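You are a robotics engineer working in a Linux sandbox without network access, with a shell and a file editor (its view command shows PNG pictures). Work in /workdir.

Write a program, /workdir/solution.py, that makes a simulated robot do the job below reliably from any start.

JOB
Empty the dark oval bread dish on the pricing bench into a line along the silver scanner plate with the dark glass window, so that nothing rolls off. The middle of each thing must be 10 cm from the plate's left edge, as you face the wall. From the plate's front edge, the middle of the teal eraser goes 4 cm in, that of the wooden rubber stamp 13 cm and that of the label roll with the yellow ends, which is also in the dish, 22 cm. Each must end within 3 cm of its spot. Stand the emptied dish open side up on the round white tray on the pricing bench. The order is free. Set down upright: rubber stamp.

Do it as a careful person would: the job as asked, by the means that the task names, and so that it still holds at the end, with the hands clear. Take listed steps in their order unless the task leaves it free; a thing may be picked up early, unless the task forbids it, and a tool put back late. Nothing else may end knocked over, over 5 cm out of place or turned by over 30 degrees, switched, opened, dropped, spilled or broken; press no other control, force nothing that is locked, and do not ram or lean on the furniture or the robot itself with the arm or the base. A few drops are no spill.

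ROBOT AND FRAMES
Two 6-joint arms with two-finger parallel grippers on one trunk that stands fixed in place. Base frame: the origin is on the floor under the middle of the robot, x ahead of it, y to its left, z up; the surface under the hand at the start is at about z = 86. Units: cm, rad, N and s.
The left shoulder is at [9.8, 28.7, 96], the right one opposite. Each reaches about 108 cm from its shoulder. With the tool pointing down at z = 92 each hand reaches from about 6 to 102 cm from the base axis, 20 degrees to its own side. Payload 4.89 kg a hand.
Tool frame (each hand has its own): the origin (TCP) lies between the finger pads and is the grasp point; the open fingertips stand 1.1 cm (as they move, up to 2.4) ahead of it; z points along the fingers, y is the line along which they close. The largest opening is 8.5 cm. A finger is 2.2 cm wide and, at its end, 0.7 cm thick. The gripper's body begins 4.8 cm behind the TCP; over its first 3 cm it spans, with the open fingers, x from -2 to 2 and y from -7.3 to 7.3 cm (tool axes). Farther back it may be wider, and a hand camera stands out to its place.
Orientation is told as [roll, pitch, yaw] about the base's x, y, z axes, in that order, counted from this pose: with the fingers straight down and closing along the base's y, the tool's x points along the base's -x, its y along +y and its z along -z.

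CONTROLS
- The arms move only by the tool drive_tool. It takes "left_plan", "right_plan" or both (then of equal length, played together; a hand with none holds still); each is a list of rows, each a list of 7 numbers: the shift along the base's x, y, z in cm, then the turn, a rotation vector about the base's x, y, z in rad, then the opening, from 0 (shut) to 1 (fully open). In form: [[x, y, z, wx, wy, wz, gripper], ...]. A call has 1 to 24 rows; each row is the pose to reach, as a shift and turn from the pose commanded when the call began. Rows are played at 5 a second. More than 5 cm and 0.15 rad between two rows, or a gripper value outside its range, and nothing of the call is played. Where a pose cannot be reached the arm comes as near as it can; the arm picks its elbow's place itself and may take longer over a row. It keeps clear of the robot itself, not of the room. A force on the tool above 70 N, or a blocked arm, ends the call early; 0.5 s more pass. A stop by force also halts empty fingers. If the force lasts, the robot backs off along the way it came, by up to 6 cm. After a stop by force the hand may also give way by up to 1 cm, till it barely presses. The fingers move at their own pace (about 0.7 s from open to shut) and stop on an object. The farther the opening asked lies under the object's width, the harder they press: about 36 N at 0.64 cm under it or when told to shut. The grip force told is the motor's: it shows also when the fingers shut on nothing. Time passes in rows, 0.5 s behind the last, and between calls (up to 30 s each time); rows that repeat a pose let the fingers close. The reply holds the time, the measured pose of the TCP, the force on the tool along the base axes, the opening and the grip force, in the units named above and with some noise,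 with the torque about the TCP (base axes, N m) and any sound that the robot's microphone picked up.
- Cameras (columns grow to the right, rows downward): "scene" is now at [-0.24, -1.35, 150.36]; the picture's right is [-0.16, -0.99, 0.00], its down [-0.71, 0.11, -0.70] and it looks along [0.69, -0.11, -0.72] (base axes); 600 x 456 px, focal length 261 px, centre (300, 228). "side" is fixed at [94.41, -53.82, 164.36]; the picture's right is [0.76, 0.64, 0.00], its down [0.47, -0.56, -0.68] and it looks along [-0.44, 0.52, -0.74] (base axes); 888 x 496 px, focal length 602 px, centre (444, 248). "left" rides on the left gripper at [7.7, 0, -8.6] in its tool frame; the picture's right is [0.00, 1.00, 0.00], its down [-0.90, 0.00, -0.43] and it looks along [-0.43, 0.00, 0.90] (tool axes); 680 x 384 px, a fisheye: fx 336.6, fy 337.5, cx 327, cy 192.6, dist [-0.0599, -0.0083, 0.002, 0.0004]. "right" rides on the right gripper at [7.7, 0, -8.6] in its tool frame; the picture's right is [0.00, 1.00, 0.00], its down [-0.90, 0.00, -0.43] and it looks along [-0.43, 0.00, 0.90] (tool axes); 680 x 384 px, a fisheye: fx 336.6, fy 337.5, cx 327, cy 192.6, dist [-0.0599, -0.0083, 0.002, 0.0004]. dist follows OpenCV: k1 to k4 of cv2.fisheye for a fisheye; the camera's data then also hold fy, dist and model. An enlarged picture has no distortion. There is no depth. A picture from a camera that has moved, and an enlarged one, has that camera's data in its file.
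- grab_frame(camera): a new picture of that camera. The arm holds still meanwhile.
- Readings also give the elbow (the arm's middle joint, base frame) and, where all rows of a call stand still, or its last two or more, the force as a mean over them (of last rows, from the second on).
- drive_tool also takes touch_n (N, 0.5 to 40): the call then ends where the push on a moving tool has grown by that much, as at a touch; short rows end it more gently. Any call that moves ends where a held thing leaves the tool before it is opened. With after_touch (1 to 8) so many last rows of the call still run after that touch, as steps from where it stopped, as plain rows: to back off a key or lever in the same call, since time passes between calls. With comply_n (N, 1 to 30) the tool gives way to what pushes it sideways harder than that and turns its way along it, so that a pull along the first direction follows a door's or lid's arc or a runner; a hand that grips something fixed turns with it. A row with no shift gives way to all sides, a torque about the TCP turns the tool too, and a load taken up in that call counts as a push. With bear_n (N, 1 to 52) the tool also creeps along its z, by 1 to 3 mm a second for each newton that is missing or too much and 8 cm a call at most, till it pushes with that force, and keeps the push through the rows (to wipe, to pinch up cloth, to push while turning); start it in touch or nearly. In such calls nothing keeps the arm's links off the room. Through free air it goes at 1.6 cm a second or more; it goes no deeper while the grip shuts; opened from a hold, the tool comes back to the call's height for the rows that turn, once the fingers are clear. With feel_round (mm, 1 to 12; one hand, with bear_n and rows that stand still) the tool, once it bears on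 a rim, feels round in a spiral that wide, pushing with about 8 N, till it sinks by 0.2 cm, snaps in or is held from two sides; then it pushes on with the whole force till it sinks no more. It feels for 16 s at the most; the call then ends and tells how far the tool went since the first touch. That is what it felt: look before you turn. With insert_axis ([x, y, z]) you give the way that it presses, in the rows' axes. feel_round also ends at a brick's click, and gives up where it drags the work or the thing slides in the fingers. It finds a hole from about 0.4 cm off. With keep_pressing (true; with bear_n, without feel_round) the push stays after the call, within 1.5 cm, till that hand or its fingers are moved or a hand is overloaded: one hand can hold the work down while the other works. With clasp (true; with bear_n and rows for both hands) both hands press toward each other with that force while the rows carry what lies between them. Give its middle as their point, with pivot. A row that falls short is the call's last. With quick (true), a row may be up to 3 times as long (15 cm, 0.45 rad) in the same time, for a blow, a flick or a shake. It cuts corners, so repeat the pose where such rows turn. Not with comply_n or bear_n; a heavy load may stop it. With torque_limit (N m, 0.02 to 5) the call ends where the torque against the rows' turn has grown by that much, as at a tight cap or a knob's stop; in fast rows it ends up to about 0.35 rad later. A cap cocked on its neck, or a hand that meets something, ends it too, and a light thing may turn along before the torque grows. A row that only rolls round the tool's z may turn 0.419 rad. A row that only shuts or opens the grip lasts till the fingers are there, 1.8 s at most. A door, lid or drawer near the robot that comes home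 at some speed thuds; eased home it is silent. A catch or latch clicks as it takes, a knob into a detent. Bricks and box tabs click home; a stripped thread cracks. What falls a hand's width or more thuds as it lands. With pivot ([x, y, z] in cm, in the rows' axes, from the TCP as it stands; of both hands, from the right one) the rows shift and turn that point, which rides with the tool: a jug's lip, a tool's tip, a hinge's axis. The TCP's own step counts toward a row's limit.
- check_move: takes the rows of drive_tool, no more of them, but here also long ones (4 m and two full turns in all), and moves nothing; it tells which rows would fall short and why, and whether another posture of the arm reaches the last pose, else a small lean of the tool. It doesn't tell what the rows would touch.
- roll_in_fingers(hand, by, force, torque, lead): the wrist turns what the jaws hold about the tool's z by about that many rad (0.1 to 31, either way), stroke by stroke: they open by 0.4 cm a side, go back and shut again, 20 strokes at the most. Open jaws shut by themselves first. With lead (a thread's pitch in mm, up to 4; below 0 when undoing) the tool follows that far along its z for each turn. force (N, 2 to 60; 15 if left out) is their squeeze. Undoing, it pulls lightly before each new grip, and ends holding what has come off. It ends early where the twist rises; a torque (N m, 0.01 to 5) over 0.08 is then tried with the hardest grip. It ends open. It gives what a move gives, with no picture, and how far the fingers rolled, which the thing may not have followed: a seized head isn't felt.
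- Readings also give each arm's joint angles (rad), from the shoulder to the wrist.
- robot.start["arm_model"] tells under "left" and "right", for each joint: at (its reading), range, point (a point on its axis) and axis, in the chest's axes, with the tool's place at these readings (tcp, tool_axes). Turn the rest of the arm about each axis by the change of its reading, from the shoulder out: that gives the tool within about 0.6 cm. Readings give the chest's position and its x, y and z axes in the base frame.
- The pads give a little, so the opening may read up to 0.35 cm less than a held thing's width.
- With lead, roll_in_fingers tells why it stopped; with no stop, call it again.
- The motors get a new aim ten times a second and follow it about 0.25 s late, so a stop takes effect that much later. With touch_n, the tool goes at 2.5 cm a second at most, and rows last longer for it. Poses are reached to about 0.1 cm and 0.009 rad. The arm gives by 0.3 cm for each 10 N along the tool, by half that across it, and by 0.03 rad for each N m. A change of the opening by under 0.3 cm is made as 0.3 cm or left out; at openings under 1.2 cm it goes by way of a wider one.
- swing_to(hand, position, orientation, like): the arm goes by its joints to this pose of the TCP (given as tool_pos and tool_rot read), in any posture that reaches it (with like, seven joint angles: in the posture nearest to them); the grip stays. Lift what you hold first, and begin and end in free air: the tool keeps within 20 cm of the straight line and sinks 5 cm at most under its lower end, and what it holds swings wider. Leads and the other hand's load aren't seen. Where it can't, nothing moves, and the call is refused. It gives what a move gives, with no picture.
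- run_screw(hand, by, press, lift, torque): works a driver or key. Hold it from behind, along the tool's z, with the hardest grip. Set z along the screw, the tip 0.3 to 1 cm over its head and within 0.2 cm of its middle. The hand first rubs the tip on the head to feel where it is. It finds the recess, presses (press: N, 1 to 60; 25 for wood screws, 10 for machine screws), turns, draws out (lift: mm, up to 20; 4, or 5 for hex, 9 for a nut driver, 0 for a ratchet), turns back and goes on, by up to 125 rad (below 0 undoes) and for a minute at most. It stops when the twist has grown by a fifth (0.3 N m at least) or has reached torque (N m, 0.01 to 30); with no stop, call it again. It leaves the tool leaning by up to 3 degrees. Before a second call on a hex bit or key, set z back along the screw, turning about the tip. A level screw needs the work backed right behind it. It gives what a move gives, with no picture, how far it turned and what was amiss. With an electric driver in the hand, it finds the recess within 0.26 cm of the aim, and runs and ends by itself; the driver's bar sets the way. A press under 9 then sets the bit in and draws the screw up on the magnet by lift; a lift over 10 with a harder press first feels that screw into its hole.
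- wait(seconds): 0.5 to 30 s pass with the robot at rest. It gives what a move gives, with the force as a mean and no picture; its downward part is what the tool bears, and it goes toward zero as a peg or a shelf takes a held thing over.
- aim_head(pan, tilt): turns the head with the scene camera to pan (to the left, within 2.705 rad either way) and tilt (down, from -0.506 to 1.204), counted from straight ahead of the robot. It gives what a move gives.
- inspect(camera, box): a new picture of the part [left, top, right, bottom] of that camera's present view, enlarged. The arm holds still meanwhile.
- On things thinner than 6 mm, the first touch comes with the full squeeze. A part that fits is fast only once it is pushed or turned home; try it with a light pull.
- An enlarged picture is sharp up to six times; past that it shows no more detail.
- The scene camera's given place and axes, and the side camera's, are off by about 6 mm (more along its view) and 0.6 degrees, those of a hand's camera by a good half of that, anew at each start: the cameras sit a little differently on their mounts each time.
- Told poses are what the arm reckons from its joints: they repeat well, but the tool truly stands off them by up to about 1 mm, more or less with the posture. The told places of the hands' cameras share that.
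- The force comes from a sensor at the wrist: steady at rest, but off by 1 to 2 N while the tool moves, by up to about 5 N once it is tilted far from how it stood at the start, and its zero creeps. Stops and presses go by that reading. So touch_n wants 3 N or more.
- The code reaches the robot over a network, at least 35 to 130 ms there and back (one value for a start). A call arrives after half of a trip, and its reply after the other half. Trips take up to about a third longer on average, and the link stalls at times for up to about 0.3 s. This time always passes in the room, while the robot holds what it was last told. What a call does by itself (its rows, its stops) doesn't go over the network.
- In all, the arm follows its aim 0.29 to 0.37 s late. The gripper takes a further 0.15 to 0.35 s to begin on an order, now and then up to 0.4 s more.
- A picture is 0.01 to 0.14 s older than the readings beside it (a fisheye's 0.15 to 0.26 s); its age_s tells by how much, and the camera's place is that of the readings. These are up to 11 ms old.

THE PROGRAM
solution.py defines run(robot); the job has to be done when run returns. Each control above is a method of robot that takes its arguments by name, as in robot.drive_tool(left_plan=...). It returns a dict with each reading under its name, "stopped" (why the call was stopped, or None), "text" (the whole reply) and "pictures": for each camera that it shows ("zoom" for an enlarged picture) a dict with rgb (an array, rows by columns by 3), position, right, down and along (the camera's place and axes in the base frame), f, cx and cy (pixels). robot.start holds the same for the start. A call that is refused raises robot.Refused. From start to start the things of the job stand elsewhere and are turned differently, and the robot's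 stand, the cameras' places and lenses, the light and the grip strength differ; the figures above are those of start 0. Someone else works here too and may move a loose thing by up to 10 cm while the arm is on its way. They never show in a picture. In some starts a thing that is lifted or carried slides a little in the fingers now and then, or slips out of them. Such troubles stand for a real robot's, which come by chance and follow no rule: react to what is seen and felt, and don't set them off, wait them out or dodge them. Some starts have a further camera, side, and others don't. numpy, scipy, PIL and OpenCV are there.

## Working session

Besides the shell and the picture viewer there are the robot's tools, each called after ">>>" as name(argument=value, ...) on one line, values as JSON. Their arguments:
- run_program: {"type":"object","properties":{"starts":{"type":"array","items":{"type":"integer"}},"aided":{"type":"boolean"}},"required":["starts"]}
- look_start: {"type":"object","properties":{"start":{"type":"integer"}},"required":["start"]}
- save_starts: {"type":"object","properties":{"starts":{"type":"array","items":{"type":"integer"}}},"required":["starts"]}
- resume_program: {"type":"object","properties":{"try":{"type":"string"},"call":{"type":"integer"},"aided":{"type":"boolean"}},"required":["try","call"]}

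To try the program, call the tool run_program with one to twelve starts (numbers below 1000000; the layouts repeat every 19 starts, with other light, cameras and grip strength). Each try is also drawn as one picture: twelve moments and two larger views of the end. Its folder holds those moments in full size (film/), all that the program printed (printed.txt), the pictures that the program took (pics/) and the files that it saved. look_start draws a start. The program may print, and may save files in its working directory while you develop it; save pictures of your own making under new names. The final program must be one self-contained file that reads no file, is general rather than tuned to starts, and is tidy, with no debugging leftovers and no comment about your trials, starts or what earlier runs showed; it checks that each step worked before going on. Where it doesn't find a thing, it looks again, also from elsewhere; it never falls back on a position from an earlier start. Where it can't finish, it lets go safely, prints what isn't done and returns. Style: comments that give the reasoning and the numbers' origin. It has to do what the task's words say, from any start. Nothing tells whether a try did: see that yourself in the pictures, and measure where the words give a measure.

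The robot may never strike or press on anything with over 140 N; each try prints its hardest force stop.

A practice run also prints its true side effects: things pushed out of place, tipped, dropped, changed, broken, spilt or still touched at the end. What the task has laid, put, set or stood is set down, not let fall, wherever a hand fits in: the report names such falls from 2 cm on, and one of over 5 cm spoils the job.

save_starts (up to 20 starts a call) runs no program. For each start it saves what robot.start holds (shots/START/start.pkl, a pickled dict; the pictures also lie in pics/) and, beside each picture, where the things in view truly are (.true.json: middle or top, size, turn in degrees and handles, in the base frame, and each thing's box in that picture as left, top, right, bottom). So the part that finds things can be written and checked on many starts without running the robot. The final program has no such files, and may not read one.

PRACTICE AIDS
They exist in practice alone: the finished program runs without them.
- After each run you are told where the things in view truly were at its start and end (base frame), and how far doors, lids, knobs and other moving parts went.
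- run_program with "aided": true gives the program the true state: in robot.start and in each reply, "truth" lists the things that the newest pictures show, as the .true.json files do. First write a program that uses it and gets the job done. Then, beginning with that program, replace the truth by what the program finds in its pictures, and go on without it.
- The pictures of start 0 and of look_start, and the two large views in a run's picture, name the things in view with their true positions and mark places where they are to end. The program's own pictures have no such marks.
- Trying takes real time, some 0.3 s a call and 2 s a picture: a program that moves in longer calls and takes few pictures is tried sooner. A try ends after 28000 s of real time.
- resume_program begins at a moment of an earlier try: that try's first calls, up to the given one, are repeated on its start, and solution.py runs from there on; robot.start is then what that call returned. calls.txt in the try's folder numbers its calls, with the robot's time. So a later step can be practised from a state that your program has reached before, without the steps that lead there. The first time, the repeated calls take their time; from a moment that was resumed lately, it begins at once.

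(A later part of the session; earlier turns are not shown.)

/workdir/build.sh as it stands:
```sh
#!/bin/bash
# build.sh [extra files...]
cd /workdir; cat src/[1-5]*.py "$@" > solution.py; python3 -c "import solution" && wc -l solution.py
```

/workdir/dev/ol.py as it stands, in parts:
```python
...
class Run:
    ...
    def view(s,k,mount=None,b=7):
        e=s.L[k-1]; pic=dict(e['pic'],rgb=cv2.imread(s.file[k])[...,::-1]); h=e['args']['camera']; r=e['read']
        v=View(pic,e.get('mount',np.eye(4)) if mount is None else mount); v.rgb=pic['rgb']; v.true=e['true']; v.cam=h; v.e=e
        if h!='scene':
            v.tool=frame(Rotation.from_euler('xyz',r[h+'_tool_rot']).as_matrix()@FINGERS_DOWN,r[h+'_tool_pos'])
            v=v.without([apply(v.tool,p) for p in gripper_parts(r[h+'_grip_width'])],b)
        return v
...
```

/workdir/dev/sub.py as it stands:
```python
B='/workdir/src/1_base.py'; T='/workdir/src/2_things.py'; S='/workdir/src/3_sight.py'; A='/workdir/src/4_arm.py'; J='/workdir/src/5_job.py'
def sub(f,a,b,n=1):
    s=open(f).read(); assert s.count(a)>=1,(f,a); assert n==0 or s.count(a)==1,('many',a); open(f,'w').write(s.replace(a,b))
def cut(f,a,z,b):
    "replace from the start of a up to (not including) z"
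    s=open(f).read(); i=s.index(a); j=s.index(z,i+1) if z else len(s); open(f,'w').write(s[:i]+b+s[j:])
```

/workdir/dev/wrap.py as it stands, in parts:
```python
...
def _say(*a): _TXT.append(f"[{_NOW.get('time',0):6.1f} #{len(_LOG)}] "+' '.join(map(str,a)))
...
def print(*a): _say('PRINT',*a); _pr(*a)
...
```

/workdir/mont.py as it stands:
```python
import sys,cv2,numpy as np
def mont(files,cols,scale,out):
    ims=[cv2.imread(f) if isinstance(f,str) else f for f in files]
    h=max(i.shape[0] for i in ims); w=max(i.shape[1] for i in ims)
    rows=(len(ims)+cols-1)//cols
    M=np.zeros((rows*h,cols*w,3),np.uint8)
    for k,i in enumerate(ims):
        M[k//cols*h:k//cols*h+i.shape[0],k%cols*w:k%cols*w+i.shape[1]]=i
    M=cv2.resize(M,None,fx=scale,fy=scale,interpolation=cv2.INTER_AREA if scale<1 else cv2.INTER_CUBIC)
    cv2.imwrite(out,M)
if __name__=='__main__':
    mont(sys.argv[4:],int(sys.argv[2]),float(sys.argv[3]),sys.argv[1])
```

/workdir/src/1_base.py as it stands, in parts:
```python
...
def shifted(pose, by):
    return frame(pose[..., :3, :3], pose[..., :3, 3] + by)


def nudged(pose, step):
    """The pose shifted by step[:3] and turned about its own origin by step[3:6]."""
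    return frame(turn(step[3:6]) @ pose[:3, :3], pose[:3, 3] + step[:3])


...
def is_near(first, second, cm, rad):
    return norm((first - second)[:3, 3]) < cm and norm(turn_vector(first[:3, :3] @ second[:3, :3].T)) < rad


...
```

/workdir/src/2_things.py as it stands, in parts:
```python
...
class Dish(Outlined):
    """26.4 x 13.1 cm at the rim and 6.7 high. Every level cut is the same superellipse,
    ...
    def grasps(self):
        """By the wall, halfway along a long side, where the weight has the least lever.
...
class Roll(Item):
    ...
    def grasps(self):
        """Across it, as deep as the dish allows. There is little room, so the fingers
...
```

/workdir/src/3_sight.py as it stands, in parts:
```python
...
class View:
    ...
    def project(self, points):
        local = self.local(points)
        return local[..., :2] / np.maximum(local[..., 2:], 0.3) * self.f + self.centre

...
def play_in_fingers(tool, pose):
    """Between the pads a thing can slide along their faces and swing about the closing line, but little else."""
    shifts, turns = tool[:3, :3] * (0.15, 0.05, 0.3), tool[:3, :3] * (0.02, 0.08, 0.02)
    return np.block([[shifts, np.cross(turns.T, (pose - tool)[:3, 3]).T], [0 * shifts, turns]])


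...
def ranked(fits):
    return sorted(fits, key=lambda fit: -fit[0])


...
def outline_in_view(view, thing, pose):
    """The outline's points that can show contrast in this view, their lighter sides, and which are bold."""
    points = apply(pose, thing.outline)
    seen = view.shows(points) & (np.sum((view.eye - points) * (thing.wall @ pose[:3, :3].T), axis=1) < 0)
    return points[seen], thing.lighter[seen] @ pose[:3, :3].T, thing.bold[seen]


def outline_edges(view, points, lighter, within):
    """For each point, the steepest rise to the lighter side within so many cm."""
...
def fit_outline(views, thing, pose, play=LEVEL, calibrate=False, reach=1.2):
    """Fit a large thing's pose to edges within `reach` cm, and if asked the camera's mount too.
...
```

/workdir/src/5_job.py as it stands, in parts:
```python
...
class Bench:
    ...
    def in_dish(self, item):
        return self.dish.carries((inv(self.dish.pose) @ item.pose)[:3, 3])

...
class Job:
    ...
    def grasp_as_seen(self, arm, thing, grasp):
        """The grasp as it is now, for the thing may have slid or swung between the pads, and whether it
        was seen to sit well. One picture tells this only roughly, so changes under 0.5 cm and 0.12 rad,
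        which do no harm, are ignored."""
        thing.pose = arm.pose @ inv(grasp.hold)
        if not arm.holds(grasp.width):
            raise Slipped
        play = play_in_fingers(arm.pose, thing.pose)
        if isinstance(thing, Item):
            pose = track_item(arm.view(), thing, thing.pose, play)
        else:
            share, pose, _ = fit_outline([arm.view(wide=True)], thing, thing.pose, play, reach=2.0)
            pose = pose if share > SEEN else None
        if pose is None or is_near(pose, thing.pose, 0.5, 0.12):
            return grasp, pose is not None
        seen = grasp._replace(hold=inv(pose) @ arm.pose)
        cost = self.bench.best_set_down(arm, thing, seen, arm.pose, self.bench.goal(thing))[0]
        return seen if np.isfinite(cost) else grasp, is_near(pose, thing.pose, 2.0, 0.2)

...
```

>>> run_program(starts=[9,10,11], aided=true)

```text
start 9: the program ran to its end; ended at 429 s after 214 calls; force stops 0; side effects: none; picture: runs/014_start9/film.png
truly, at the start (base frame, cm): label roll middle [44.0, 7.1, 90.1], turned -88.0 degrees; scanner plate top [76.0, 15.0, 86.2], turned -90.0 degrees; rubber stamp middle [41.9, 14.7, 90.3], turned -99.0 degrees; eraser middle [44.4, 12.7, 87.0], turned -97.0 degrees; bread dish middle [44.0, 12.0, 89.4], turned -90.0 degrees; round tray middle [45.4, -25.9, 87.6], turned 82.0 degrees; promotion sticker middle [64.2, -34.5, 86.1], turned -94.0 degrees; backing card middle [64.0, -38.0, 86.0], turned -94.0 degrees; promotion sticker middle [63.7, -41.5, 86.1], turned -94.0 degrees
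truly, at the end (base frame, cm): label roll middle [84.0, 14.9, 89.2], turned -81.0 degrees; scanner plate top [76.0, 15.0, 86.2], turned -90.0 degrees; rubber stamp middle [74.9, 14.9, 90.1], turned 0.0 degrees; eraser middle [66.0, 14.7, 86.8], turned 15.0 degrees; bread dish middle [45.2, -25.8, 89.7], turned -105.0 degrees; round tray middle [45.4, -25.9, 87.6], turned 82.0 degrees; promotion sticker middle [63.7, -41.5, 86.1], turned -94.0 degrees; backing card middle [64.0, -38.0, 86.0], turned -94.0 degrees; promotion sticker middle [64.2, -34.5, 86.1], turned -94.0 degrees
truly, parts that move: barcode scanner trigger turns from 0 (shut) to 12 (open) degrees: -0 at the start, -0 to -0 on the way, -0 at the end; price checker switch turns from -12 (shut) to 12 (open) degrees: 12 at the start, 12 to 12 on the way, 12 at the end; clear key slides from 0 (shut) to 3 (open) mm: -0 at the start, -0 to -0 on the way, -0 at the end; print key slides from 0 (shut) to 3 (open) mm: -0 at the start, -0 to -0 on the way, -0 at the end; printer lid turns from 0 (shut) to 95 (open) degrees: -0 at the start, -0 to -0 on the way, -0 at the end; left stock cupboard door turns from 0 (shut) to 108 (open) degrees: 0 at the start, 0 to 0 on the way, 0 at the end; right stock cupboard door turns from 0 (shut) to 108 (open) degrees: 0 at the start, 0 to 0 on the way, 0 at the end
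The label roll slipped; looking for it.
The rubber stamp slipped; looking for it.
The eraser slipped; looking for it.
The dish hangs by its very rim; putting it back for a new grip.
Done: all four things were seen in their places.

start 10: the program ran to its end; ended at 420 s after 208 calls; force stops 0; side effects: none; picture: runs/014_start10/film.png
truly, at the start (base frame, cm): label roll middle [49.0, 12.1, 90.1], turned -88.0 degrees; scanner plate top [81.0, 20.0, 86.2], turned -90.0 degrees; rubber stamp middle [46.9, 19.7, 90.3], turned -99.0 degrees; eraser middle [49.4, 17.7, 87.0], turned -97.0 degrees; bread dish middle [49.0, 17.0, 89.4], turned -90.0 degrees; round tray middle [48.9, -20.2, 87.6], turned 84.0 degrees; promotion sticker middle [69.2, -29.5, 86.1], turned -94.0 degrees
truly, at the end (base frame, cm): label roll middle [89.0, 20.1, 89.2], turned -84.0 degrees; scanner plate top [81.0, 20.0, 86.2], turned -90.0 degrees; rubber stamp middle [80.0, 19.8, 90.1], turned 2.0 degrees; eraser middle [71.1, 20.1, 86.8], turned 180.0 degrees; bread dish middle [48.7, -20.3, 89.7], turned -90.0 degrees; round tray middle [48.9, -20.2, 87.6], turned 84.0 degrees; promotion sticker middle [68.8, -36.5, 86.1], turned -94.0 degrees; backing card middle [69.0, -33.0, 86.0], turned -94.0 degrees
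truly, parts that move: barcode scanner trigger turns from 0 (shut) to 12 (open) degrees: -0 at the start, -0 to -0 on the way, -0 at the end; clear key slides from 0 (shut) to 3 (open) mm: -0 at the start, -0 to -0 on the way, -0 at the end; print key slides from 0 (shut) to 3 (open) mm: -0 at the start, -0 to -0 on the way, -0 at the end; price checker switch turns from -12 (shut) to 12 (open) degrees: 12 at the start, 12 to 12 on the way, 12 at the end; printer lid turns from 0 (shut) to 95 (open) degrees: -0 at the start, -0 to -0 on the way, -0 at the end; left stock cupboard door turns from 0 (shut) to 108 (open) degrees: 0 at the start, 0 to 0 on the way, 0 at the end; right stock cupboard door turns from 0 (shut) to 108 (open) degrees: 0 at the start, 0 to 0 on the way, 0 at the end
The label roll slipped; looking for it.
The rubber stamp slipped; looking for it.
The eraser slipped; looking for it.
Done: all four things were seen in their places.

start 11: the program ran to its end; ended at 511 s after 264 calls; force stops 0; side effects: none; picture: runs/014_start11/film.png
truly, at the start (base frame, cm): label roll middle [54.0, 7.1, 90.1], turned -88.0 degrees; scanner plate top [86.0, 15.0, 86.2], turned -90.0 degrees; rubber stamp middle [51.9, 14.7, 90.3], turned -99.0 degrees; eraser middle [54.4, 12.7, 87.0], turned -97.0 degrees; bread dish middle [54.0, 12.0, 89.4], turned -90.0 degrees; round tray middle [53.0, -29.3, 87.6], turned 12.0 degrees
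truly, at the end (base frame, cm): label roll middle [94.1, 15.0, 89.2], turned -151.0 degrees; scanner plate top [86.0, 15.0, 86.2], turned -90.0 degrees; rubber stamp middle [85.1, 14.5, 90.1], turned 0.0 degrees; eraser middle [76.0, 15.0, 86.8], turned -45.0 degrees; bread dish middle [52.9, -29.2, 89.7], turned -89.0 degrees; round tray middle [53.0, -29.3, 87.6], turned 12.0 degrees
truly, parts that move: barcode scanner trigger turns from 0 (shut) to 12 (open) degrees: -0 at the start, -0 to -0 on the way, -0 at the end; price checker switch turns from -12 (shut) to 12 (open) degrees: 12 at the start, 12 to 12 on the way, 12 at the end; clear key slides from 0 (shut) to 3 (open) mm: -0 at the start, -0 to -0 on the way, -0 at the end; print key slides from 0 (shut) to 3 (open) mm: -0 at the start, -0 to -0 on the way, -0 at the end; printer lid turns from 0 (shut) to 95 (open) degrees: -0 at the start, -0 to -0 on the way, -0 at the end; left stock cupboard door turns from 0 (shut) to 108 (open) degrees: 0 at the start, 0 to 0 on the way, 0 at the end; right stock cupboard door turns from 0 (shut) to 108 (open) degrees: 0 at the start, 0 to 0 on the way, 0 at the end
The label roll slipped; looking for it.
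The rubber stamp slipped; looking for it.
The eraser slipped; looking for it.
The dish hangs by its very rim; putting it back for a new grip.
Done: all four things were seen in their places.
```

```bash
cd /workdir && python3 dev/an.py 14 | cut -c1-175; for s in 9 10 11; do grep -A4 "PRINT injected" runs/014_start$s/log.txt >/dev/null; grep -E "^ {9}(label|rubber|eraser).*tilt ([4-9][0-9]|1[0-9][0-9])\)" runs/014_start$s/log.txt | cut -c1-140 | uniq | head -8; echo; done
```

```text
== 014_start9
   #32  PRINT injected topple label roll False
   #32  PRINT The label roll slipped; looking for it.
   #76  PRINT injected topple rubber stamp False
   #76  PRINT The rubber stamp slipped; looking for it.
   #122  PRINT injected topple eraser False
   #122  PRINT The eraser slipped; looking for it.
   #129  best_grasp left eraser cost 3.05 own 1.00 open 8.0 rpy [ 0. 0.79 -1.84] at [ 0. -1.3 1.7] (0.1s)
   #169  outline bread dish 0.41 [43.88 11.64 95.04] yaw 90 tilt 3 ERR [ 0.03 -0.22 0.44] (true yaw -90.0 tilt 0)
   #169  PRINT The dish hangs by its very rim; putting it back for a new grip.
   #191  TRUE bread dish [44.0, 11.9, 89.4] -> [43.7, 11.9, 89.5] -90.0 1
   #195  grasp_as_seen bread dish NEW 1 [ 45.34 -25.96 94.34] yaw 90 tilt 2 ERR [ 0.24 -0.05 -0.16] (true yaw -90.0 tilt 2) w 0.36 rot [-0.459, 0.003, 1.571] (0.1s)
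== 014_start10
   #32  PRINT injected topple label roll False
   #32  PRINT The label roll slipped; looking for it.
   #52  track label roll None
   #54  track label roll None
   #84  PRINT injected topple rubber stamp False
   #84  PRINT The rubber stamp slipped; looking for it.
   #95  best_grasp left rubber stamp cost 2.95 own 1.38 open 5.0 rpy [-0. -0.62 0.4 ] at [0. 1.35 3.21] (0.2s)
   #102  track rubber stamp None
   #104  grasp_as_seen rubber stamp same 1 [80.02 20.04 97.61] yaw -0 tilt 0 ERR [-0.08 0.14 -0.09] (true yaw 0.0 tilt 6) w 3.04 rot [0.005, 0.955, 1.571] (0.1s)
   #105  set_down None [79.94 20.02 90.3 ] yaw -0 tilt 0 ERR [-0.16 0.12 0. ] (true yaw 0.0 tilt 6) (0.4s)
   #130  drive left None stopped in row 13 (left hand): the held thing left the tool; the commanded pose is now the measured one [71.4, 20.96, 101.03] F [2.0, 1.1, 1.5] w 3.92
   #134  PRINT injected topple eraser False
   #134  PRINT The eraser slipped; looking for it.
   #185  TRUE bread dish [49.0, 17.0, 89.4] -> [48.7, 17.0, 89.4] -90.0 1
== 014_start11
   #32  PRINT injected topple label roll False
   #32  PRINT The label roll slipped; looking for it.
   #52  track label roll None
   #84  PRINT injected topple rubber stamp False
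   #84  PRINT The rubber stamp slipped; looking for it.
   #113  best_grasp left rubber stamp cost 6.42 own 4.94 open 3.6 rpy [ 0. -0. -0.99] at [ 0. 1.44 -0.8 ] (0.2s)
   #133  best_grasp left rubber stamp cost 2.93 own 1.38 open 5.0 rpy [ 0. -0.62 0.53] at [ 0. -1.35 3.21] (0.2s)
   #140  track rubber stamp None
   #172  PRINT injected topple eraser False
   #172  PRINT The eraser slipped; looking for it.
   #179  best_grasp left eraser cost 5.92 own 1.00 open 8.0 rpy [0. 0.79 1.15] at [0. 1.3 1.7] (0.1s)
   #188  track eraser [74.47 13.48 90.67] yaw 133 tilt 31 ERR [-1.53 -1.52 0.67] (true yaw -45.0 tilt 1) shift [-1.51 -1.53 0.69]
   #219  outline bread dish 0.46 [53.9 11.78 95.17] yaw 90 tilt 2 ERR [ 0.05 -0.12 0.37] (true yaw -90.0 tilt 1)
   #219  PRINT The dish hangs by its very rim; putting it back for a new grip.
   #244  grasp_as_seen bread dish same 1 [53.93 11.99 94.65] yaw 90 tilt 0 ERR [ 0.23 -0. 0.45] (true yaw -89.0 tilt 1) w 0.39 rot [-0.461, 0.002, 1.578] (0.1s)
         eraser [66.79 17.56 87.3 ] yaw 165 tilt 90 ERR [-0.01 -0.04  0.  ] (true yaw -15.0 tilt 90) (1.6s)

         rubber stamp [74.64 13.16 87.8 ] yaw -67 tilt 90 ERR [-0.06  0.06  0.  ] (true yaw -68.0 tilt 89) (0.9s)
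         rubber stamp [74.72 13.2  87.8 ] yaw -67 tilt 90 ERR [0.02 0.1  0.  ] (true yaw -68.0 tilt 89) (1.5s)

         rubber stamp [84.29 21.97 87.8 ] yaw -147 tilt 90 ERR [-0.01  0.07  0.  ] (true yaw -146.0 tilt 89) (2.9s)
         rubber stamp [84.3  21.93 87.8 ] yaw -147 tilt 90 ERR [0.   0.03 0.  ] (true yaw -146.0 tilt 89) (8.2s)
         rubber stamp [84.98 15.01 87.8 ] yaw 120 tilt 90 ERR [-0.02  0.01  0.  ] (true yaw -60.0 tilt 89) (1.6s)
         eraser [76.16 15.41 87.3 ] yaw 156 tilt 90 ERR [ 0.06 -0.09  0.  ] (true yaw -24.0 tilt 90) (1.6s)
```

```bash
cd /workdir/dev && export OMP_NUM_THREADS=1 OPENBLAS_NUM_THREADS=1 && cat > t8.py <<'E'
from ol import *
import re
def cases(runs):
    for d in [d for a in runs for d in sorted(glob.glob(f'/workdir/runs/{a:03d}_*'))]:
        n=f"{int(d.split('/')[-1][:3])}_{d.split('start')[1]}"; txt=open(d+'/log.txt').read()
        for m in re.finditer(r'#(\d+)\] grasp_as_seen bread dish',txt): yield n,int(m[1])
def nominal(v,d):
    t=v.true['bread dish']; return min((v.tool@inv(g.hold) for g in d.grasps()),key=lambda p:norm(p[:3,3]+3.4*p[:3,2]-t['centre'])-p[2,2])
if __name__=='__main__':
    ims=[]; d=Dish()
    for n,k in (('14_9',169),('14_11',219),('12_1',106),('12_0',124)):
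        v=Run(n).view(k); p=nominal(v,d); im=v.rgb[...,::-1].copy(); im[v.clear==0,0]=160
        pts,li,b=outline_in_view(v,d,p); nm,px,st=outline_edges(v,pts,li,.5)
        for a,q,s in zip(v.project(pts),px,st):
            cv2.circle(im,tuple(np.rint(a).astype(int).tolist()),3,(0,255,255),-1); cv2.circle(im,tuple(np.rint(q).astype(int).tolist()),3,(0,255,0) if s else (0,0,255),-1)
        ims.append(im)
    mont(ims,2,1400/(2*ims[0].shape[1]),'/workdir/o_dish.png')
E
python3 t8.py
```

```text
(no output)
```

View /workdir/o_dish.png

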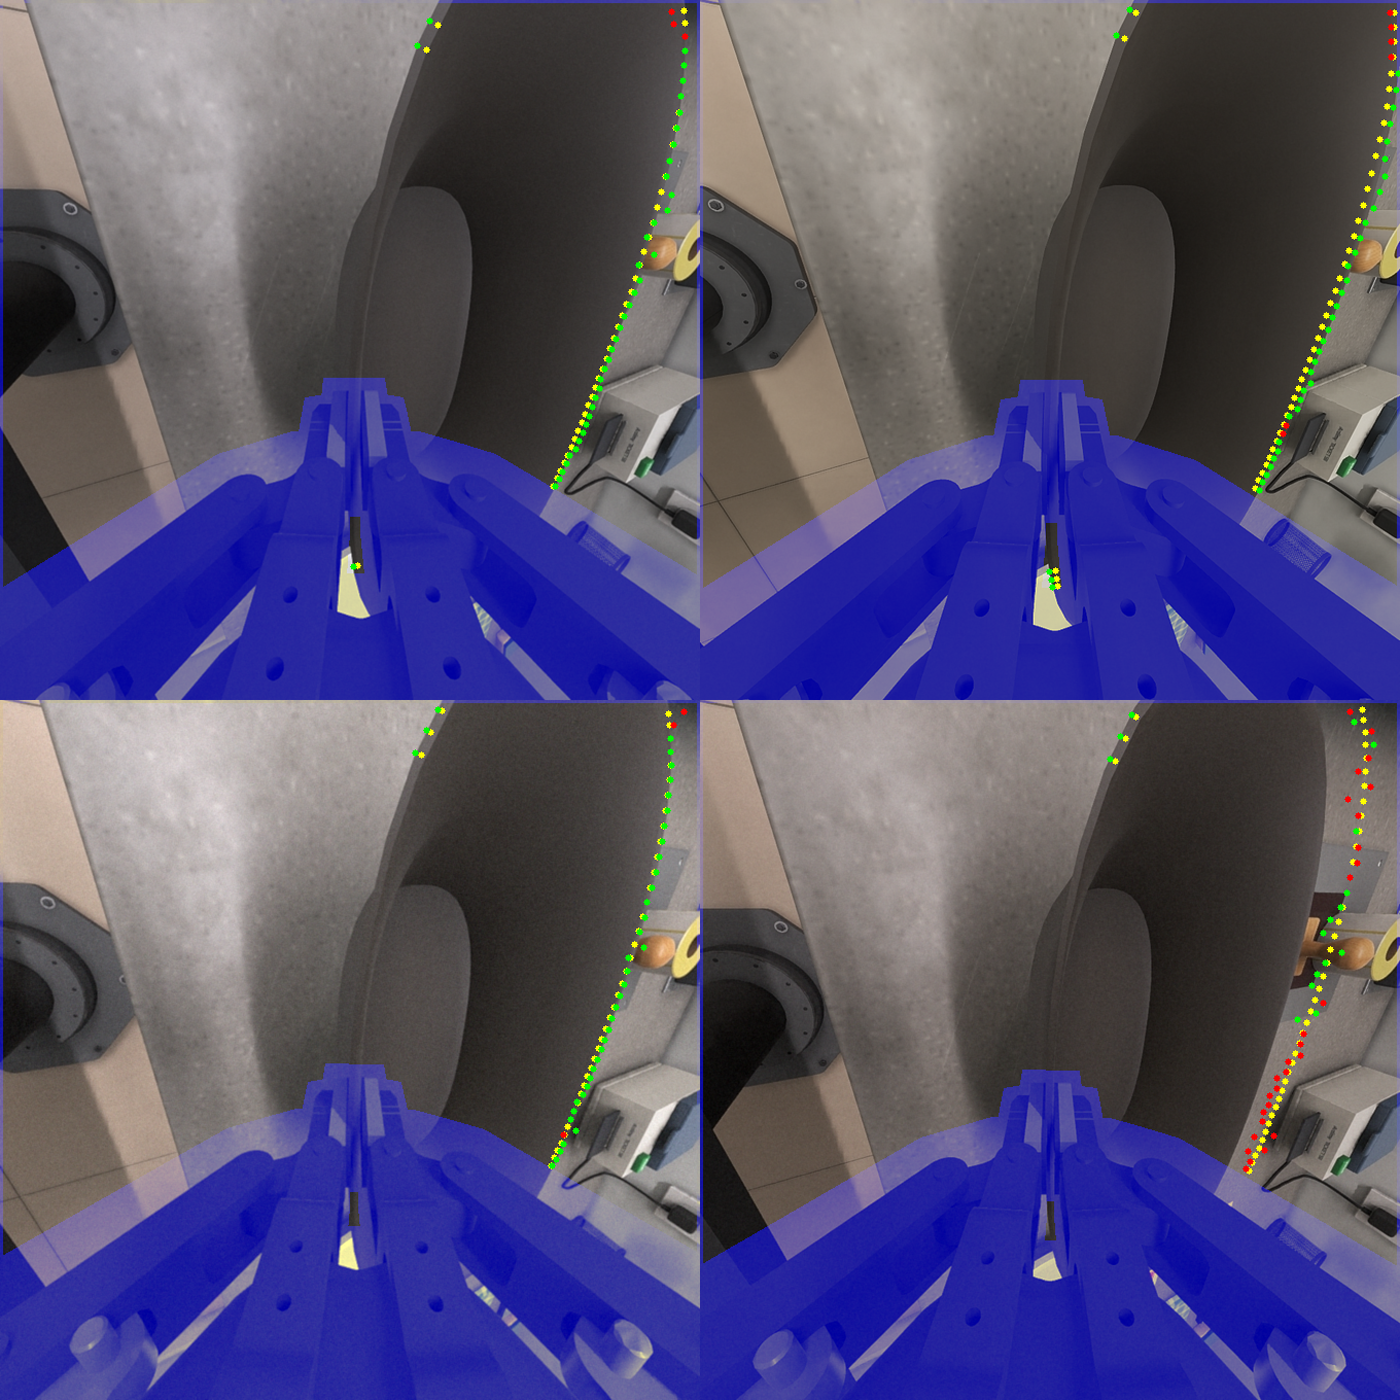

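```bash
cd /workdir/dev && export OMP_NUM_THREADS=1 OPENBLAS_NUM_THREADS=1 && cat > t9.py <<'E'
from t8 import *
d=Dish()
for n,k in cases((9,10,11,12,13,14)):
    R=Run(n)
    if k not in R.file: continue
    v=R.view(k); p=nominal(v,d); t=v.true['bread dish']; err=lambda q:norm(q[:3,3]+3.4*q[:3,2]-t['centre'])
    play=play_in_fingers(v.tool,p)
    s0,p0,_=fit_outline([v],d,p,play,reach=2.0)
    s1,p1,_=ranked(fit_outline([v],d,shifted(p,sl*v.tool[:3,2]),play,reach=0.7) for sl in (0,1,2,3,4))[0]
    if s0<.8 or s1<.8 or err(p)>.6 or err(p1)>.5: print(n,k,f"nominal {err(p):.2f} tilt {t['tilt']} | old {s0:.2f} {err(p0):.2f} | new {s1:.2f} {err(p1):.2f} near {is_near(p1,p,2,.2)}")
E
python3 t9.py
```

```text
Traceback (most recent call last):
  File "/workdir/dev/t9.py", line 3, in <module>
    for n,k in cases((9,10,11,12,13,14)):
               ~~~~~^^^^^^^^^^^^^^^^^^^^
  File "/workdir/dev/t8.py", line 5, in cases
    n=f"{int(d.split('/')[-1][:3])}_{d.split('start')[1]}"; txt=open(d+'/log.txt').read()
                                                                ~~~~^^^^^^^^^^^^^^
FileNotFoundError: [Errno 2] No such file or directory: '/workdir/runs/009_start14/log.txt'
```

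```bash
cd /workdir/dev && export OMP_NUM_THREADS=1 OPENBLAS_NUM_THREADS=1 && sed -i 's/(9,10,/(8,10,/' t9.py && python3 t9.py
```

```text
10_14 110 nominal 1.01 tilt 3 | old 0.96 0.27 | new 0.89 0.87 near True
10_2 126 nominal 0.71 tilt 2 | old 0.98 0.18 | new 1.00 0.53 near True
10_3 110 nominal 0.98 tilt 3 | old 1.00 0.19 | new 0.92 0.89 near True
11_4 188 nominal 4.10 tilt 14 | old 0.30 5.26 | new 0.23 2.27 near False
11_6 189 nominal 0.61 tilt 12 | old 0.94 0.22 | new 0.94 0.43 near True
11_6 191 nominal 0.65 tilt 2 | old 0.98 0.27 | new 0.98 0.27 near True
12_0 124 nominal 1.06 tilt 3 | old 0.96 0.24 | new 0.92 0.93 near True
12_0 126 nominal 0.96 tilt 0 | old 0.96 0.31 | new 0.94 0.54 near True
12_1 106 nominal 0.23 tilt 1 | old 0.66 0.31 | new 0.84 0.55 near True
12_1 108 nominal 0.24 tilt 1 | old 0.77 0.29 | new 0.79 0.54 near True
12_14 149 nominal 0.53 tilt 1 | old 0.67 0.33 | new 0.73 0.47 near True
12_2 108 nominal 0.21 tilt 1 | old 0.61 0.18 | new 0.79 0.61 near True
12_2 110 nominal 0.23 tilt 0 | old 0.84 0.24 | new 0.83 0.52 near True
13_7 170 nominal 0.20 tilt 1 | old 0.67 0.25 | new 0.78 0.22 near True
14_11 219 nominal 0.19 tilt 1 | old 0.46 0.39 | new 0.76 0.18 near True
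14_11 244 nominal 0.50 tilt 1 | old 0.91 0.25 | new 0.96 1.10 near True
14_9 169 nominal 0.20 tilt 0 | old 0.39 0.49 | new 0.89 0.20 near True
14_9 193 nominal 0.17 tilt 1 | old 0.96 0.25 | new 0.96 0.68 near True
14_9 195 nominal 0.54 tilt 2 | old 0.98 0.29 | new 0.98 1.49 near True
```

```bash
cd /workdir/dev && export OMP_NUM_THREADS=1 OPENBLAS_NUM_THREADS=1 && sed -i 's/shifted(p,sl\*v.tool\[:3,2\]),play,reach=0.7) for sl in (0,1,2,3,4)/p,play,reach=r) for r in (0.5,1.0,2.0)/' t9.py && python3 t9.py
```

```text
10_14 110 nominal 1.01 tilt 3 | old 0.96 0.27 | new 0.96 0.27 near True
10_2 126 nominal 0.71 tilt 2 | old 0.98 0.18 | new 0.98 0.18 near True
10_3 110 nominal 0.98 tilt 3 | old 1.00 0.19 | new 1.00 0.19 near True
11_4 188 nominal 4.10 tilt 14 | old 0.30 5.26 | new 0.30 5.26 near False
11_6 189 nominal 0.61 tilt 12 | old 0.94 0.22 | new 0.94 0.22 near True
11_6 191 nominal 0.65 tilt 2 | old 0.98 0.27 | new 0.98 0.27 near True
12_0 124 nominal 1.06 tilt 3 | old 0.96 0.24 | new 0.96 0.24 near True
12_0 126 nominal 0.96 tilt 0 | old 0.96 0.31 | new 0.96 0.31 near True
12_1 106 nominal 0.23 tilt 1 | old 0.66 0.31 | new 0.86 0.26 near True
12_1 108 nominal 0.24 tilt 1 | old 0.77 0.29 | new 0.80 0.29 near True
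12_14 149 nominal 0.53 tilt 1 | old 0.67 0.33 | new 0.74 0.28 near True
12_2 108 nominal 0.21 tilt 1 | old 0.61 0.18 | new 0.67 0.18 near True
13_7 170 nominal 0.20 tilt 1 | old 0.67 0.25 | new 0.80 0.22 near True
14_11 219 nominal 0.19 tilt 1 | old 0.46 0.39 | new 0.82 0.18 near True
14_9 169 nominal 0.20 tilt 0 | old 0.39 0.49 | new 0.89 0.20 near True
```

```bash
cd /workdir/dev && export OMP_NUM_THREADS=1 OPENBLAS_NUM_THREADS=1 && for s in 9 10 11; do grep -A9 "injected topple label" ../runs/014_start$s/log.txt | grep -E "^ {9}label|best_grasp left" | cut -c1-150; done; python3 - <<'E'
from sub import *
sub(J,'''            share, pose, _ = fit_outline([arm.view(wide=True)], thing, thing.pose, play, reach=2.0)
''','''            # A far reach follows a long slide, but may catch on the apparatus behind the rim.
            view = arm.view(wide=True)
            share, pose, _ = ranked(fit_outline([view], thing, thing.pose, play, reach=cm) for cm in (0.5, 1.0, 2.0))[0]
''')
E
cat > move.py <<'E'

# ---- test only: make the believed places wrong after planning, as if the things had been moved
_rng=np.random.default_rng(int(_tm.time()*1000)%100000)
_CNT={}
_ot=Job.take
def _take(s,arm,thing,grasp):
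    n=_CNT[thing.name]=_CNT.get(thing.name,0)+1; b=s.bench; a=_rng.uniform(0,6.28); by=_rng.uniform(3,10)*np.array([np.cos(a),np.sin(a),0]); who=[]
    if n==1: who=[b.dish]+[i for i in b.items if i.pose is not None and b.in_dish(i)]
    if n==2 and thing is b.dish: who=[b.tray]
    if who:
        c=who[0].pose; D=nudged(c,np.r_[by,0,0,_rng.uniform(-.4,.4)])@inv(c)
        for t in who: t.pose=D@t.pose
        _say('PRINT injected move',[t.name for t in who],by)
    return _ot(s,arm,thing,grasp)
Job.take=_take
E
cd .. && ./build.sh dev/wrap.py dev/move.py
```

```text
         label roll [82.34 10.84 89.2 ] yaw 125 tilt 0 ERR [-0.06 -0.06  0.  ] (true yaw -75.0 tilt 0) (0.4s)
[  74.0 #37] best_grasp left label roll cost 0.45 own 0.00 open 7.9 rpy [-0.   -0.   -0.17] at [0.   0.   0.71] (0.3s)
         label roll [88.35 14.9  89.2 ] yaw 177 tilt 0 ERR [-0.05 -0.    0.  ] (true yaw -87.0 tilt 0) (0.9s)
[  85.6 #45] best_grasp left label roll cost 0.45 own 0.10 open 7.9 rpy [ 0.   -0.2  -0.05] at [ 0.1 -0.   0.7] (0.2s)
         label roll [92.11 12.09 89.2 ] yaw -128 tilt 0 ERR [ 0.01 -0.01  0.  ] (true yaw -145.0 tilt 0) (1.0s)
[  82.5 #45] best_grasp left label roll cost 0.70 own 0.17 open 7.9 rpy [-0.   -0.35 -0.14] at [ 0.09 -0.15  0.68] (0.2s)
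1599 solution.py
```

>>> run_program(starts=[20,23,31], aided=true)

```text
start 20: the program ran to its end; ended at 356 s after 182 calls; force stops 0; side effects: none; picture: runs/015_start20/film.png
truly, at the start (base frame, cm): label roll middle [49.0, 7.1, 90.1], turned -88.0 degrees; scanner plate top [81.0, 15.0, 86.2], turned -90.0 degrees; rubber stamp middle [46.9, 14.7, 90.3], turned -99.0 degrees; eraser middle [49.4, 12.7, 87.0], turned -97.0 degrees; bread dish middle [49.0, 12.0, 89.4], turned -90.0 degrees; round tray middle [52.2, -24.9, 87.6], turned -89.0 degrees; promotion sticker middle [69.2, -34.5, 86.1], turned -94.0 degrees; woven tray middle [83.0, 47.5, 89.1], turned -87.0 degrees; backing card middle [69.0, -38.0, 86.0], turned -94.0 degrees; promotion sticker middle [68.8, -41.5, 86.1], turned -94.0 degrees
truly, at the end (base frame, cm): label roll middle [89.0, 15.0, 89.2], turned -88.0 degrees; scanner plate top [81.0, 15.0, 86.2], turned -90.0 degrees; rubber stamp middle [80.1, 14.9, 90.1], turned -86.0 degrees; eraser middle [71.1, 15.0, 86.8], turned -90.0 degrees; bread dish middle [52.1, -24.9, 89.7], turned -90.0 degrees; round tray middle [52.2, -24.9, 87.6], turned -89.0 degrees; promotion sticker middle [68.8, -41.5, 86.1], turned -94.0 degrees; backing card middle [69.0, -38.0, 86.0], turned -94.0 degrees; promotion sticker middle [69.2, -34.5, 86.1], turned -94.0 degrees
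truly, parts that move: barcode scanner trigger turns from 0 (shut) to 12 (open) degrees: -0 at the start, -0 to -0 on the way, -0 at the end; price checker switch turns from -12 (shut) to 12 (open) degrees: 12 at the start, 12 to 12 on the way, 12 at the end; clear key slides from 0 (shut) to 3 (open) mm: -0 at the start, -0 to -0 on the way, -0 at the end; print key slides from 0 (shut) to 3 (open) mm: -0 at the start, -0 to -0 on the way, -0 at the end; printer lid turns from 0 (shut) to 95 (open) degrees: -0 at the start, -0 to -0 on the way, -0 at the end; left stock cupboard door turns from 0 (shut) to 108 (open) degrees: 0 at the start, 0 to 0 on the way, 0 at the end; right stock cupboard door turns from 0 (shut) to 108 (open) degrees: 0 at the start, 0 to 0 on the way, 0 at the end
The label roll was not where it had been seen, or was not caught; looking again.
The rubber stamp was not where it had been seen, or was not caught; looking again.
The eraser was not where it had been seen, or was not caught; looking again.
The bread dish was not where it had been seen, or was not caught; looking again.
Done: all four things were seen in their places.

start 23: the program ran to its end; ended at 319 s after 177 calls; force stops 0; side effects: none; picture: runs/015_start23/film.png
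truly, at the start (base frame, cm): label roll middle [49.0, 17.1, 90.1], turned -88.0 degrees; scanner plate top [81.0, 25.0, 86.2], turned -90.0 degrees; rubber stamp middle [46.9, 24.7, 90.3], turned -99.0 degrees; eraser middle [49.4, 22.7, 87.0], turned -97.0 degrees; bread dish middle [49.0, 22.0, 89.4], turned -90.0 degrees; round tray middle [47.5, -12.9, 87.6], turned 151.0 degrees; promotion sticker middle [69.2, -24.5, 86.1], turned -94.0 degrees; backing card middle [69.0, -28.0, 86.0], turned -94.0 degrees; promotion sticker middle [68.8, -31.5, 86.1], turned -94.0 degrees
truly, at the end (base frame, cm): label roll middle [89.0, 24.9, 89.2], turned -45.0 degrees; scanner plate top [81.0, 25.0, 86.2], turned -90.0 degrees; rubber stamp middle [80.1, 25.0, 90.1], turned -90.0 degrees; eraser middle [70.9, 25.1, 86.8], turned -90.0 degrees; bread dish middle [47.4, -13.0, 89.7], turned -90.0 degrees; round tray middle [47.5, -12.9, 87.6], turned 151.0 degrees; promotion sticker middle [68.8, -31.5, 86.1], turned -94.0 degrees
truly, parts that move: barcode scanner trigger turns from 0 (shut) to 12 (open) degrees: -0 at the start, -0 to -0 on the way, -0 at the end; price checker switch turns from -12 (shut) to 12 (open) degrees: 12 at the start, 12 to 12 on the way, 12 at the end; clear key slides from 0 (shut) to 3 (open) mm: -0 at the start, -0 to -0 on the way, -0 at the end; print key slides from 0 (shut) to 3 (open) mm: -0 at the start, -0 to -0 on the way, -0 at the end; printer lid turns from 0 (shut) to 95 (open) degrees: -0 at the start, -0 to -0 on the way, -0 at the end; left stock cupboard door turns from 0 (shut) to 108 (open) degrees: 0 at the start, 0 to 0 on the way, 0 at the end; right stock cupboard door turns from 0 (shut) to 108 (open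) degrees: 0 at the start, 0 to 0 on the way, 0 at the end
The label roll was not where it had been seen, or was not caught; looking again.
The rubber stamp was not where it had been seen, or was not caught; looking again.
The eraser was not where it had been seen, or was not caught; looking again.
The bread dish was not where it had been seen, or was not caught; looking again.
Done: all four things were seen in their places.

start 31: the program ran to its end; ended at 366 s after 197 calls; force stops 0; side effects: none; picture: runs/015_start31/film.png
truly, at the start (base frame, cm): label roll middle [54.0, 12.1, 90.1], turned -88.0 degrees; scanner plate top [86.0, 20.0, 86.2], turned -90.0 degrees; rubber stamp middle [51.9, 19.7, 90.3], turned -99.0 degrees; eraser middle [54.4, 17.7, 87.0], turned -97.0 degrees; bread dish middle [54.0, 17.0, 89.4], turned -90.0 degrees; round tray middle [72.2, -11.7, 87.6], turned -87.0 degrees
truly, at the end (base frame, cm): label roll middle [94.1, 20.0, 89.2], turned -85.0 degrees; scanner plate top [86.0, 20.0, 86.2], turned -90.0 degrees; rubber stamp middle [84.9, 20.0, 90.1], turned -90.0 degrees; eraser middle [75.9, 19.9, 86.8], turned -90.0 degrees; bread dish middle [72.2, -11.7, 89.7], turned -90.0 degrees; round tray middle [72.2, -11.7, 87.6], turned -87.0 degrees
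truly, parts that move: barcode scanner trigger turns from 0 (shut) to 12 (open) degrees: -0 at the start, -0 to -0 on the way, -0 at the end; price checker switch turns from -12 (shut) to 12 (open) degrees: 12 at the start, 12 to 12 on the way, 12 at the end; clear key slides from 0 (shut) to 3 (open) mm: -0 at the start, -0 to -0 on the way, -0 at the end; print key slides from 0 (shut) to 3 (open) mm: -0 at the start, -0 to -0 on the way, -0 at the end; printer lid turns from 0 (shut) to 95 (open) degrees: -0 at the start, -0 to -0 on the way, -0 at the end; left stock cupboard door turns from 0 (shut) to 108 (open) degrees: 0 at the start, 0 to 0 on the way, 0 at the end
The label roll was not where it had been seen, or was not caught; looking again.
The rubber stamp was not where it had been seen, or was not caught; looking again.
The eraser was not where it had been seen, or was not caught; looking again.
The bread dish was not where it had been seen, or was not caught; looking again.
Done: all four things were seen in their places.
```

```bash
cd /workdir && python3 dev/an.py 15 | grep -vE "injected move \['bread|track .* None|still_there .*(roll|stamp|eraser|dish) False|take .* False|was not where" | cut -c1-170; python3 - <<'E'
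import pickle
s=pickle.load(open('shots/5/start.pkl','rb'))
open('dev/res.py','w').write(f'''
# ---- test only: fill in what a resumed start lacks
def _pre(robot):
    robot.start.setdefault('arm_model',{s['arm_model']!r})
    pics=dict(robot.start.get('pictures') or {{}})
    for c in ('scene','left','right'):
        if c not in pics: pics[c]=robot.grab_frame(camera=c)['pictures'][c]
    robot.start['pictures']=pics
''')
E
./build.sh dev/wrap.py dev/res.py
```

```text
== 015_start20
   #134  outline bread dish 0.13 [39.11 15.07 86. ] yaw 110 tilt 0 ERR [-9.89 3.07 -0. ] (true yaw -90.0 tilt 0)
   #148  PRINT injected move ['round tray'] [-4.99 5.16 0. ]
   #159  outline round tray 0.07 [ 47.86 -18.58 86. ] yaw 8 tilt 0 ERR [-4.34 6.32] (true yaw -89.0 tilt 0)
   #159  still_there round tray False (0.1s)
== 015_start23
   #146  PRINT injected move ['round tray'] [-5.7 2.53 0. ]
   #156  outline round tray 0.27 [ 39.26 -12.5 86. ] yaw 2 tilt 0 ERR [-8.24 0.4 ] (true yaw 151.0 tilt 0)
   #156  still_there round tray False (0.1s)
== 015_start31
   #145  outline bread dish 0.01 [48.46 23.52 86. ] yaw 74 tilt 0 ERR [-5.54 6.52 -0. ] (true yaw -90.0 tilt 0)
   #151  measure_outline False left 3 bread dish [48.3 24.74 86. ] yaw 74 tilt 0 ERR [-5.7 7.74 0. ] (true yaw -90.0 tilt 0) mount [ 0.07 -0.47 -0.47] share 0.70/20 (1.6s
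   #153  bread dish [54.49 17.17 86. ] yaw 90 tilt 0 ERR [0.49 0.17 0. ] (true yaw -90.0 tilt 0) (1.0s)
   #166  PRINT injected move ['round tray'] [ 0.11 -3.52 0. ]
   #176  outline round tray 0.29 [ 72.6 -14.41 86. ] yaw 9 tilt 0 ERR [ 0.4 -2.71] (true yaw -87.0 tilt 0)
   #176  still_there round tray False (0.1s)
1592 solution.py
```

>>> resume_program(try="013_start5", call=229, aided=true)

```text
start 5: the program ran to its end; ended at 805 s after 173 calls; force stops 0; side effects: stamp tipped; stamp was dropped, not set down; picture: runs/016_start5/film.png
truly, at the start (base frame, cm): label roll middle [49.0, 17.1, 90.1], turned -88.0 degrees; scanner plate top [81.0, 25.0, 86.2], turned -90.0 degrees; rubber stamp middle [46.9, 24.7, 90.3], turned -99.0 degrees; eraser middle [49.4, 22.7, 87.0], turned -97.0 degrees; bread dish middle [49.0, 22.0, 89.4], turned -90.0 degrees; round tray middle [48.4, -12.2, 87.6], turned -113.0 degrees; woven tray middle [83.0, 57.5, 89.1], turned -88.0 degrees; promotion sticker middle [69.2, -24.5, 86.1], turned -94.0 degrees; backing card middle [69.0, -28.0, 86.0], turned -94.0 degrees
truly, at the end (base frame, cm): label roll middle [89.0, 24.9, 89.2], turned -48.0 degrees; scanner plate top [81.0, 25.0, 86.2], turned -90.0 degrees; rubber stamp middle [67.9, 34.8, 88.3], turned 93.0 degrees; eraser middle [71.0, 24.9, 86.8], turned -90.0 degrees; bread dish middle [48.3, -12.1, 89.7], turned -90.0 degrees; round tray middle [48.4, -12.2, 87.6], turned -113.0 degrees; promotion sticker middle [68.7, -31.5, 86.1], turned -94.0 degrees
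truly, parts that move: barcode scanner trigger turns from 0 (shut) to 12 (open) degrees: -0 at the start, -0 to -0 on the way, -0 at the end; price checker switch turns from -12 (shut) to 12 (open) degrees: 12 at the start, 12 to 12 on the way, 12 at the end; clear key slides from 0 (shut) to 3 (open) mm: -0 at the start, -0 to -0 on the way, -0 at the end; print key slides from 0 (shut) to 3 (open) mm: -0 at the start, -0 to -0 on the way, -0 at the end; printer lid turns from 0 (shut) to 95 (open) degrees: -0 at the start, -0 to -0 on the way, -0 at the end; left stock cupboard door turns from 0 (shut) to 108 (open) degrees: 0 at the start, 0 to 0 on the way, 0 at the end; right stock cupboard door turns from 0 (shut) to 108 (open) degrees: 0 at the start, 0 to 0 on the way, 0 at the end
Left for now: no way to grasp the rubber stamp and stand it on its place.
Left for now: no way to grasp the rubber stamp and stand it on its place.
Left for now: no way to grasp the rubber stamp and stand it on its place.
Not done: rubber stamp.
```

```bash
cd /workdir && python3 dev/an.py 16 | cut -c1-170; grep -E "stamp" runs/016_start5/log.txt | head -12 | cut -c1-170;  grep -E "best_grasp.*roll|take.*roll|set_down" runs/016_start5/log.txt | head -6 | cut -c1-170
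```

```text
== 016_start5
   #32  best_grasp left label roll cost 3.59 own 0.47 open 7.9 rpy [-0.32 -0.6 0.39] at [-0.4 0.11 -0.5 ] (0.3s)
   #79  best_grasp left rubber stamp cost inf (0.2s)
   #79  PRINT Left for now: no way to grasp the rubber stamp and stand it on its place.
   #151  best_grasp left rubber stamp cost inf (0.2s)
   #151  PRINT Left for now: no way to grasp the rubber stamp and stand it on its place.
   #165  best_grasp left rubber stamp cost inf (0.2s)
   #165  PRINT Left for now: no way to grasp the rubber stamp and stand it on its place.
   #173  PRINT Not done: rubber stamp.
         rubber stamp [67.88 34.8  88.53] yaw -86 tilt 110 ERR [-0.02  0.    0.23] (true yaw 93.0 tilt 110)
[ 616.4 #79] best_grasp left rubber stamp cost inf  (0.2s)
[ 616.4 #79] best_grasp right rubber stamp cost inf  (0.1s)
[ 616.4 #79] PRINT Left for now: no way to grasp the rubber stamp and stand it on its place.
         rubber stamp [67.83 34.79 88.53] yaw -87 tilt 110 ERR [-0.07 -0.01  0.23] (true yaw 93.0 tilt 110)
         rubber stamp [67.77 34.73 88.53] yaw -88 tilt 110 ERR [-0.13 -0.07  0.23] (true yaw 93.0 tilt 110)
         rubber stamp [67.88 34.77 88.53] yaw -87 tilt 110 ERR [-0.02 -0.03  0.23] (true yaw 93.0 tilt 110)
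[ 754.3 #151] best_grasp left rubber stamp cost inf  (0.2s)
[ 754.3 #151] best_grasp right rubber stamp cost inf  (0.1s)
[ 754.3 #151] PRINT Left for now: no way to grasp the rubber stamp and stand it on its place.
         rubber stamp [67.79 34.74 88.53] yaw -88 tilt 110 ERR [-0.11 -0.06  0.23] (true yaw 93.0 tilt 110)
         rubber stamp [67.88 34.78 88.53] yaw -86 tilt 110 ERR [-0.02 -0.02  0.23] (true yaw 93.0 tilt 110)
[ 516.9 #32] best_grasp left label roll cost 3.59 own 0.47 open 7.9 rpy [-0.32 -0.6   0.39] at [-0.4   0.11 -0.5 ] (0.3s)
[ 516.9 #32] best_grasp right label roll cost inf  (0.3s)
[ 537.2 #37] take left label roll True w 6.84 gf 39.9 F [1.1, 0.2, 0.2] rot [-0.316, -0.595, 0.387] (0.1s)
[ 546.6 #42] set_down None [89.   24.96 89.22] yaw -105 tilt 180 ERR [0.   0.06 0.02] (true yaw -48.0 tilt 0) (0.3s)
[ 657.0 #98] set_down None [70.98 24.88 86.79] yaw 90 tilt 0 ERR [-0.02 -0.02 -0.01] (true yaw -90.0 tilt 0) (0.3s)
[ 716.8 #130] set_down None [ 48.44 -12.2   86.4 ] yaw 90 tilt 0 ERR [ 0.13 -0.1   0.  ] (true yaw -90.0 tilt 1) (0.3s)
```

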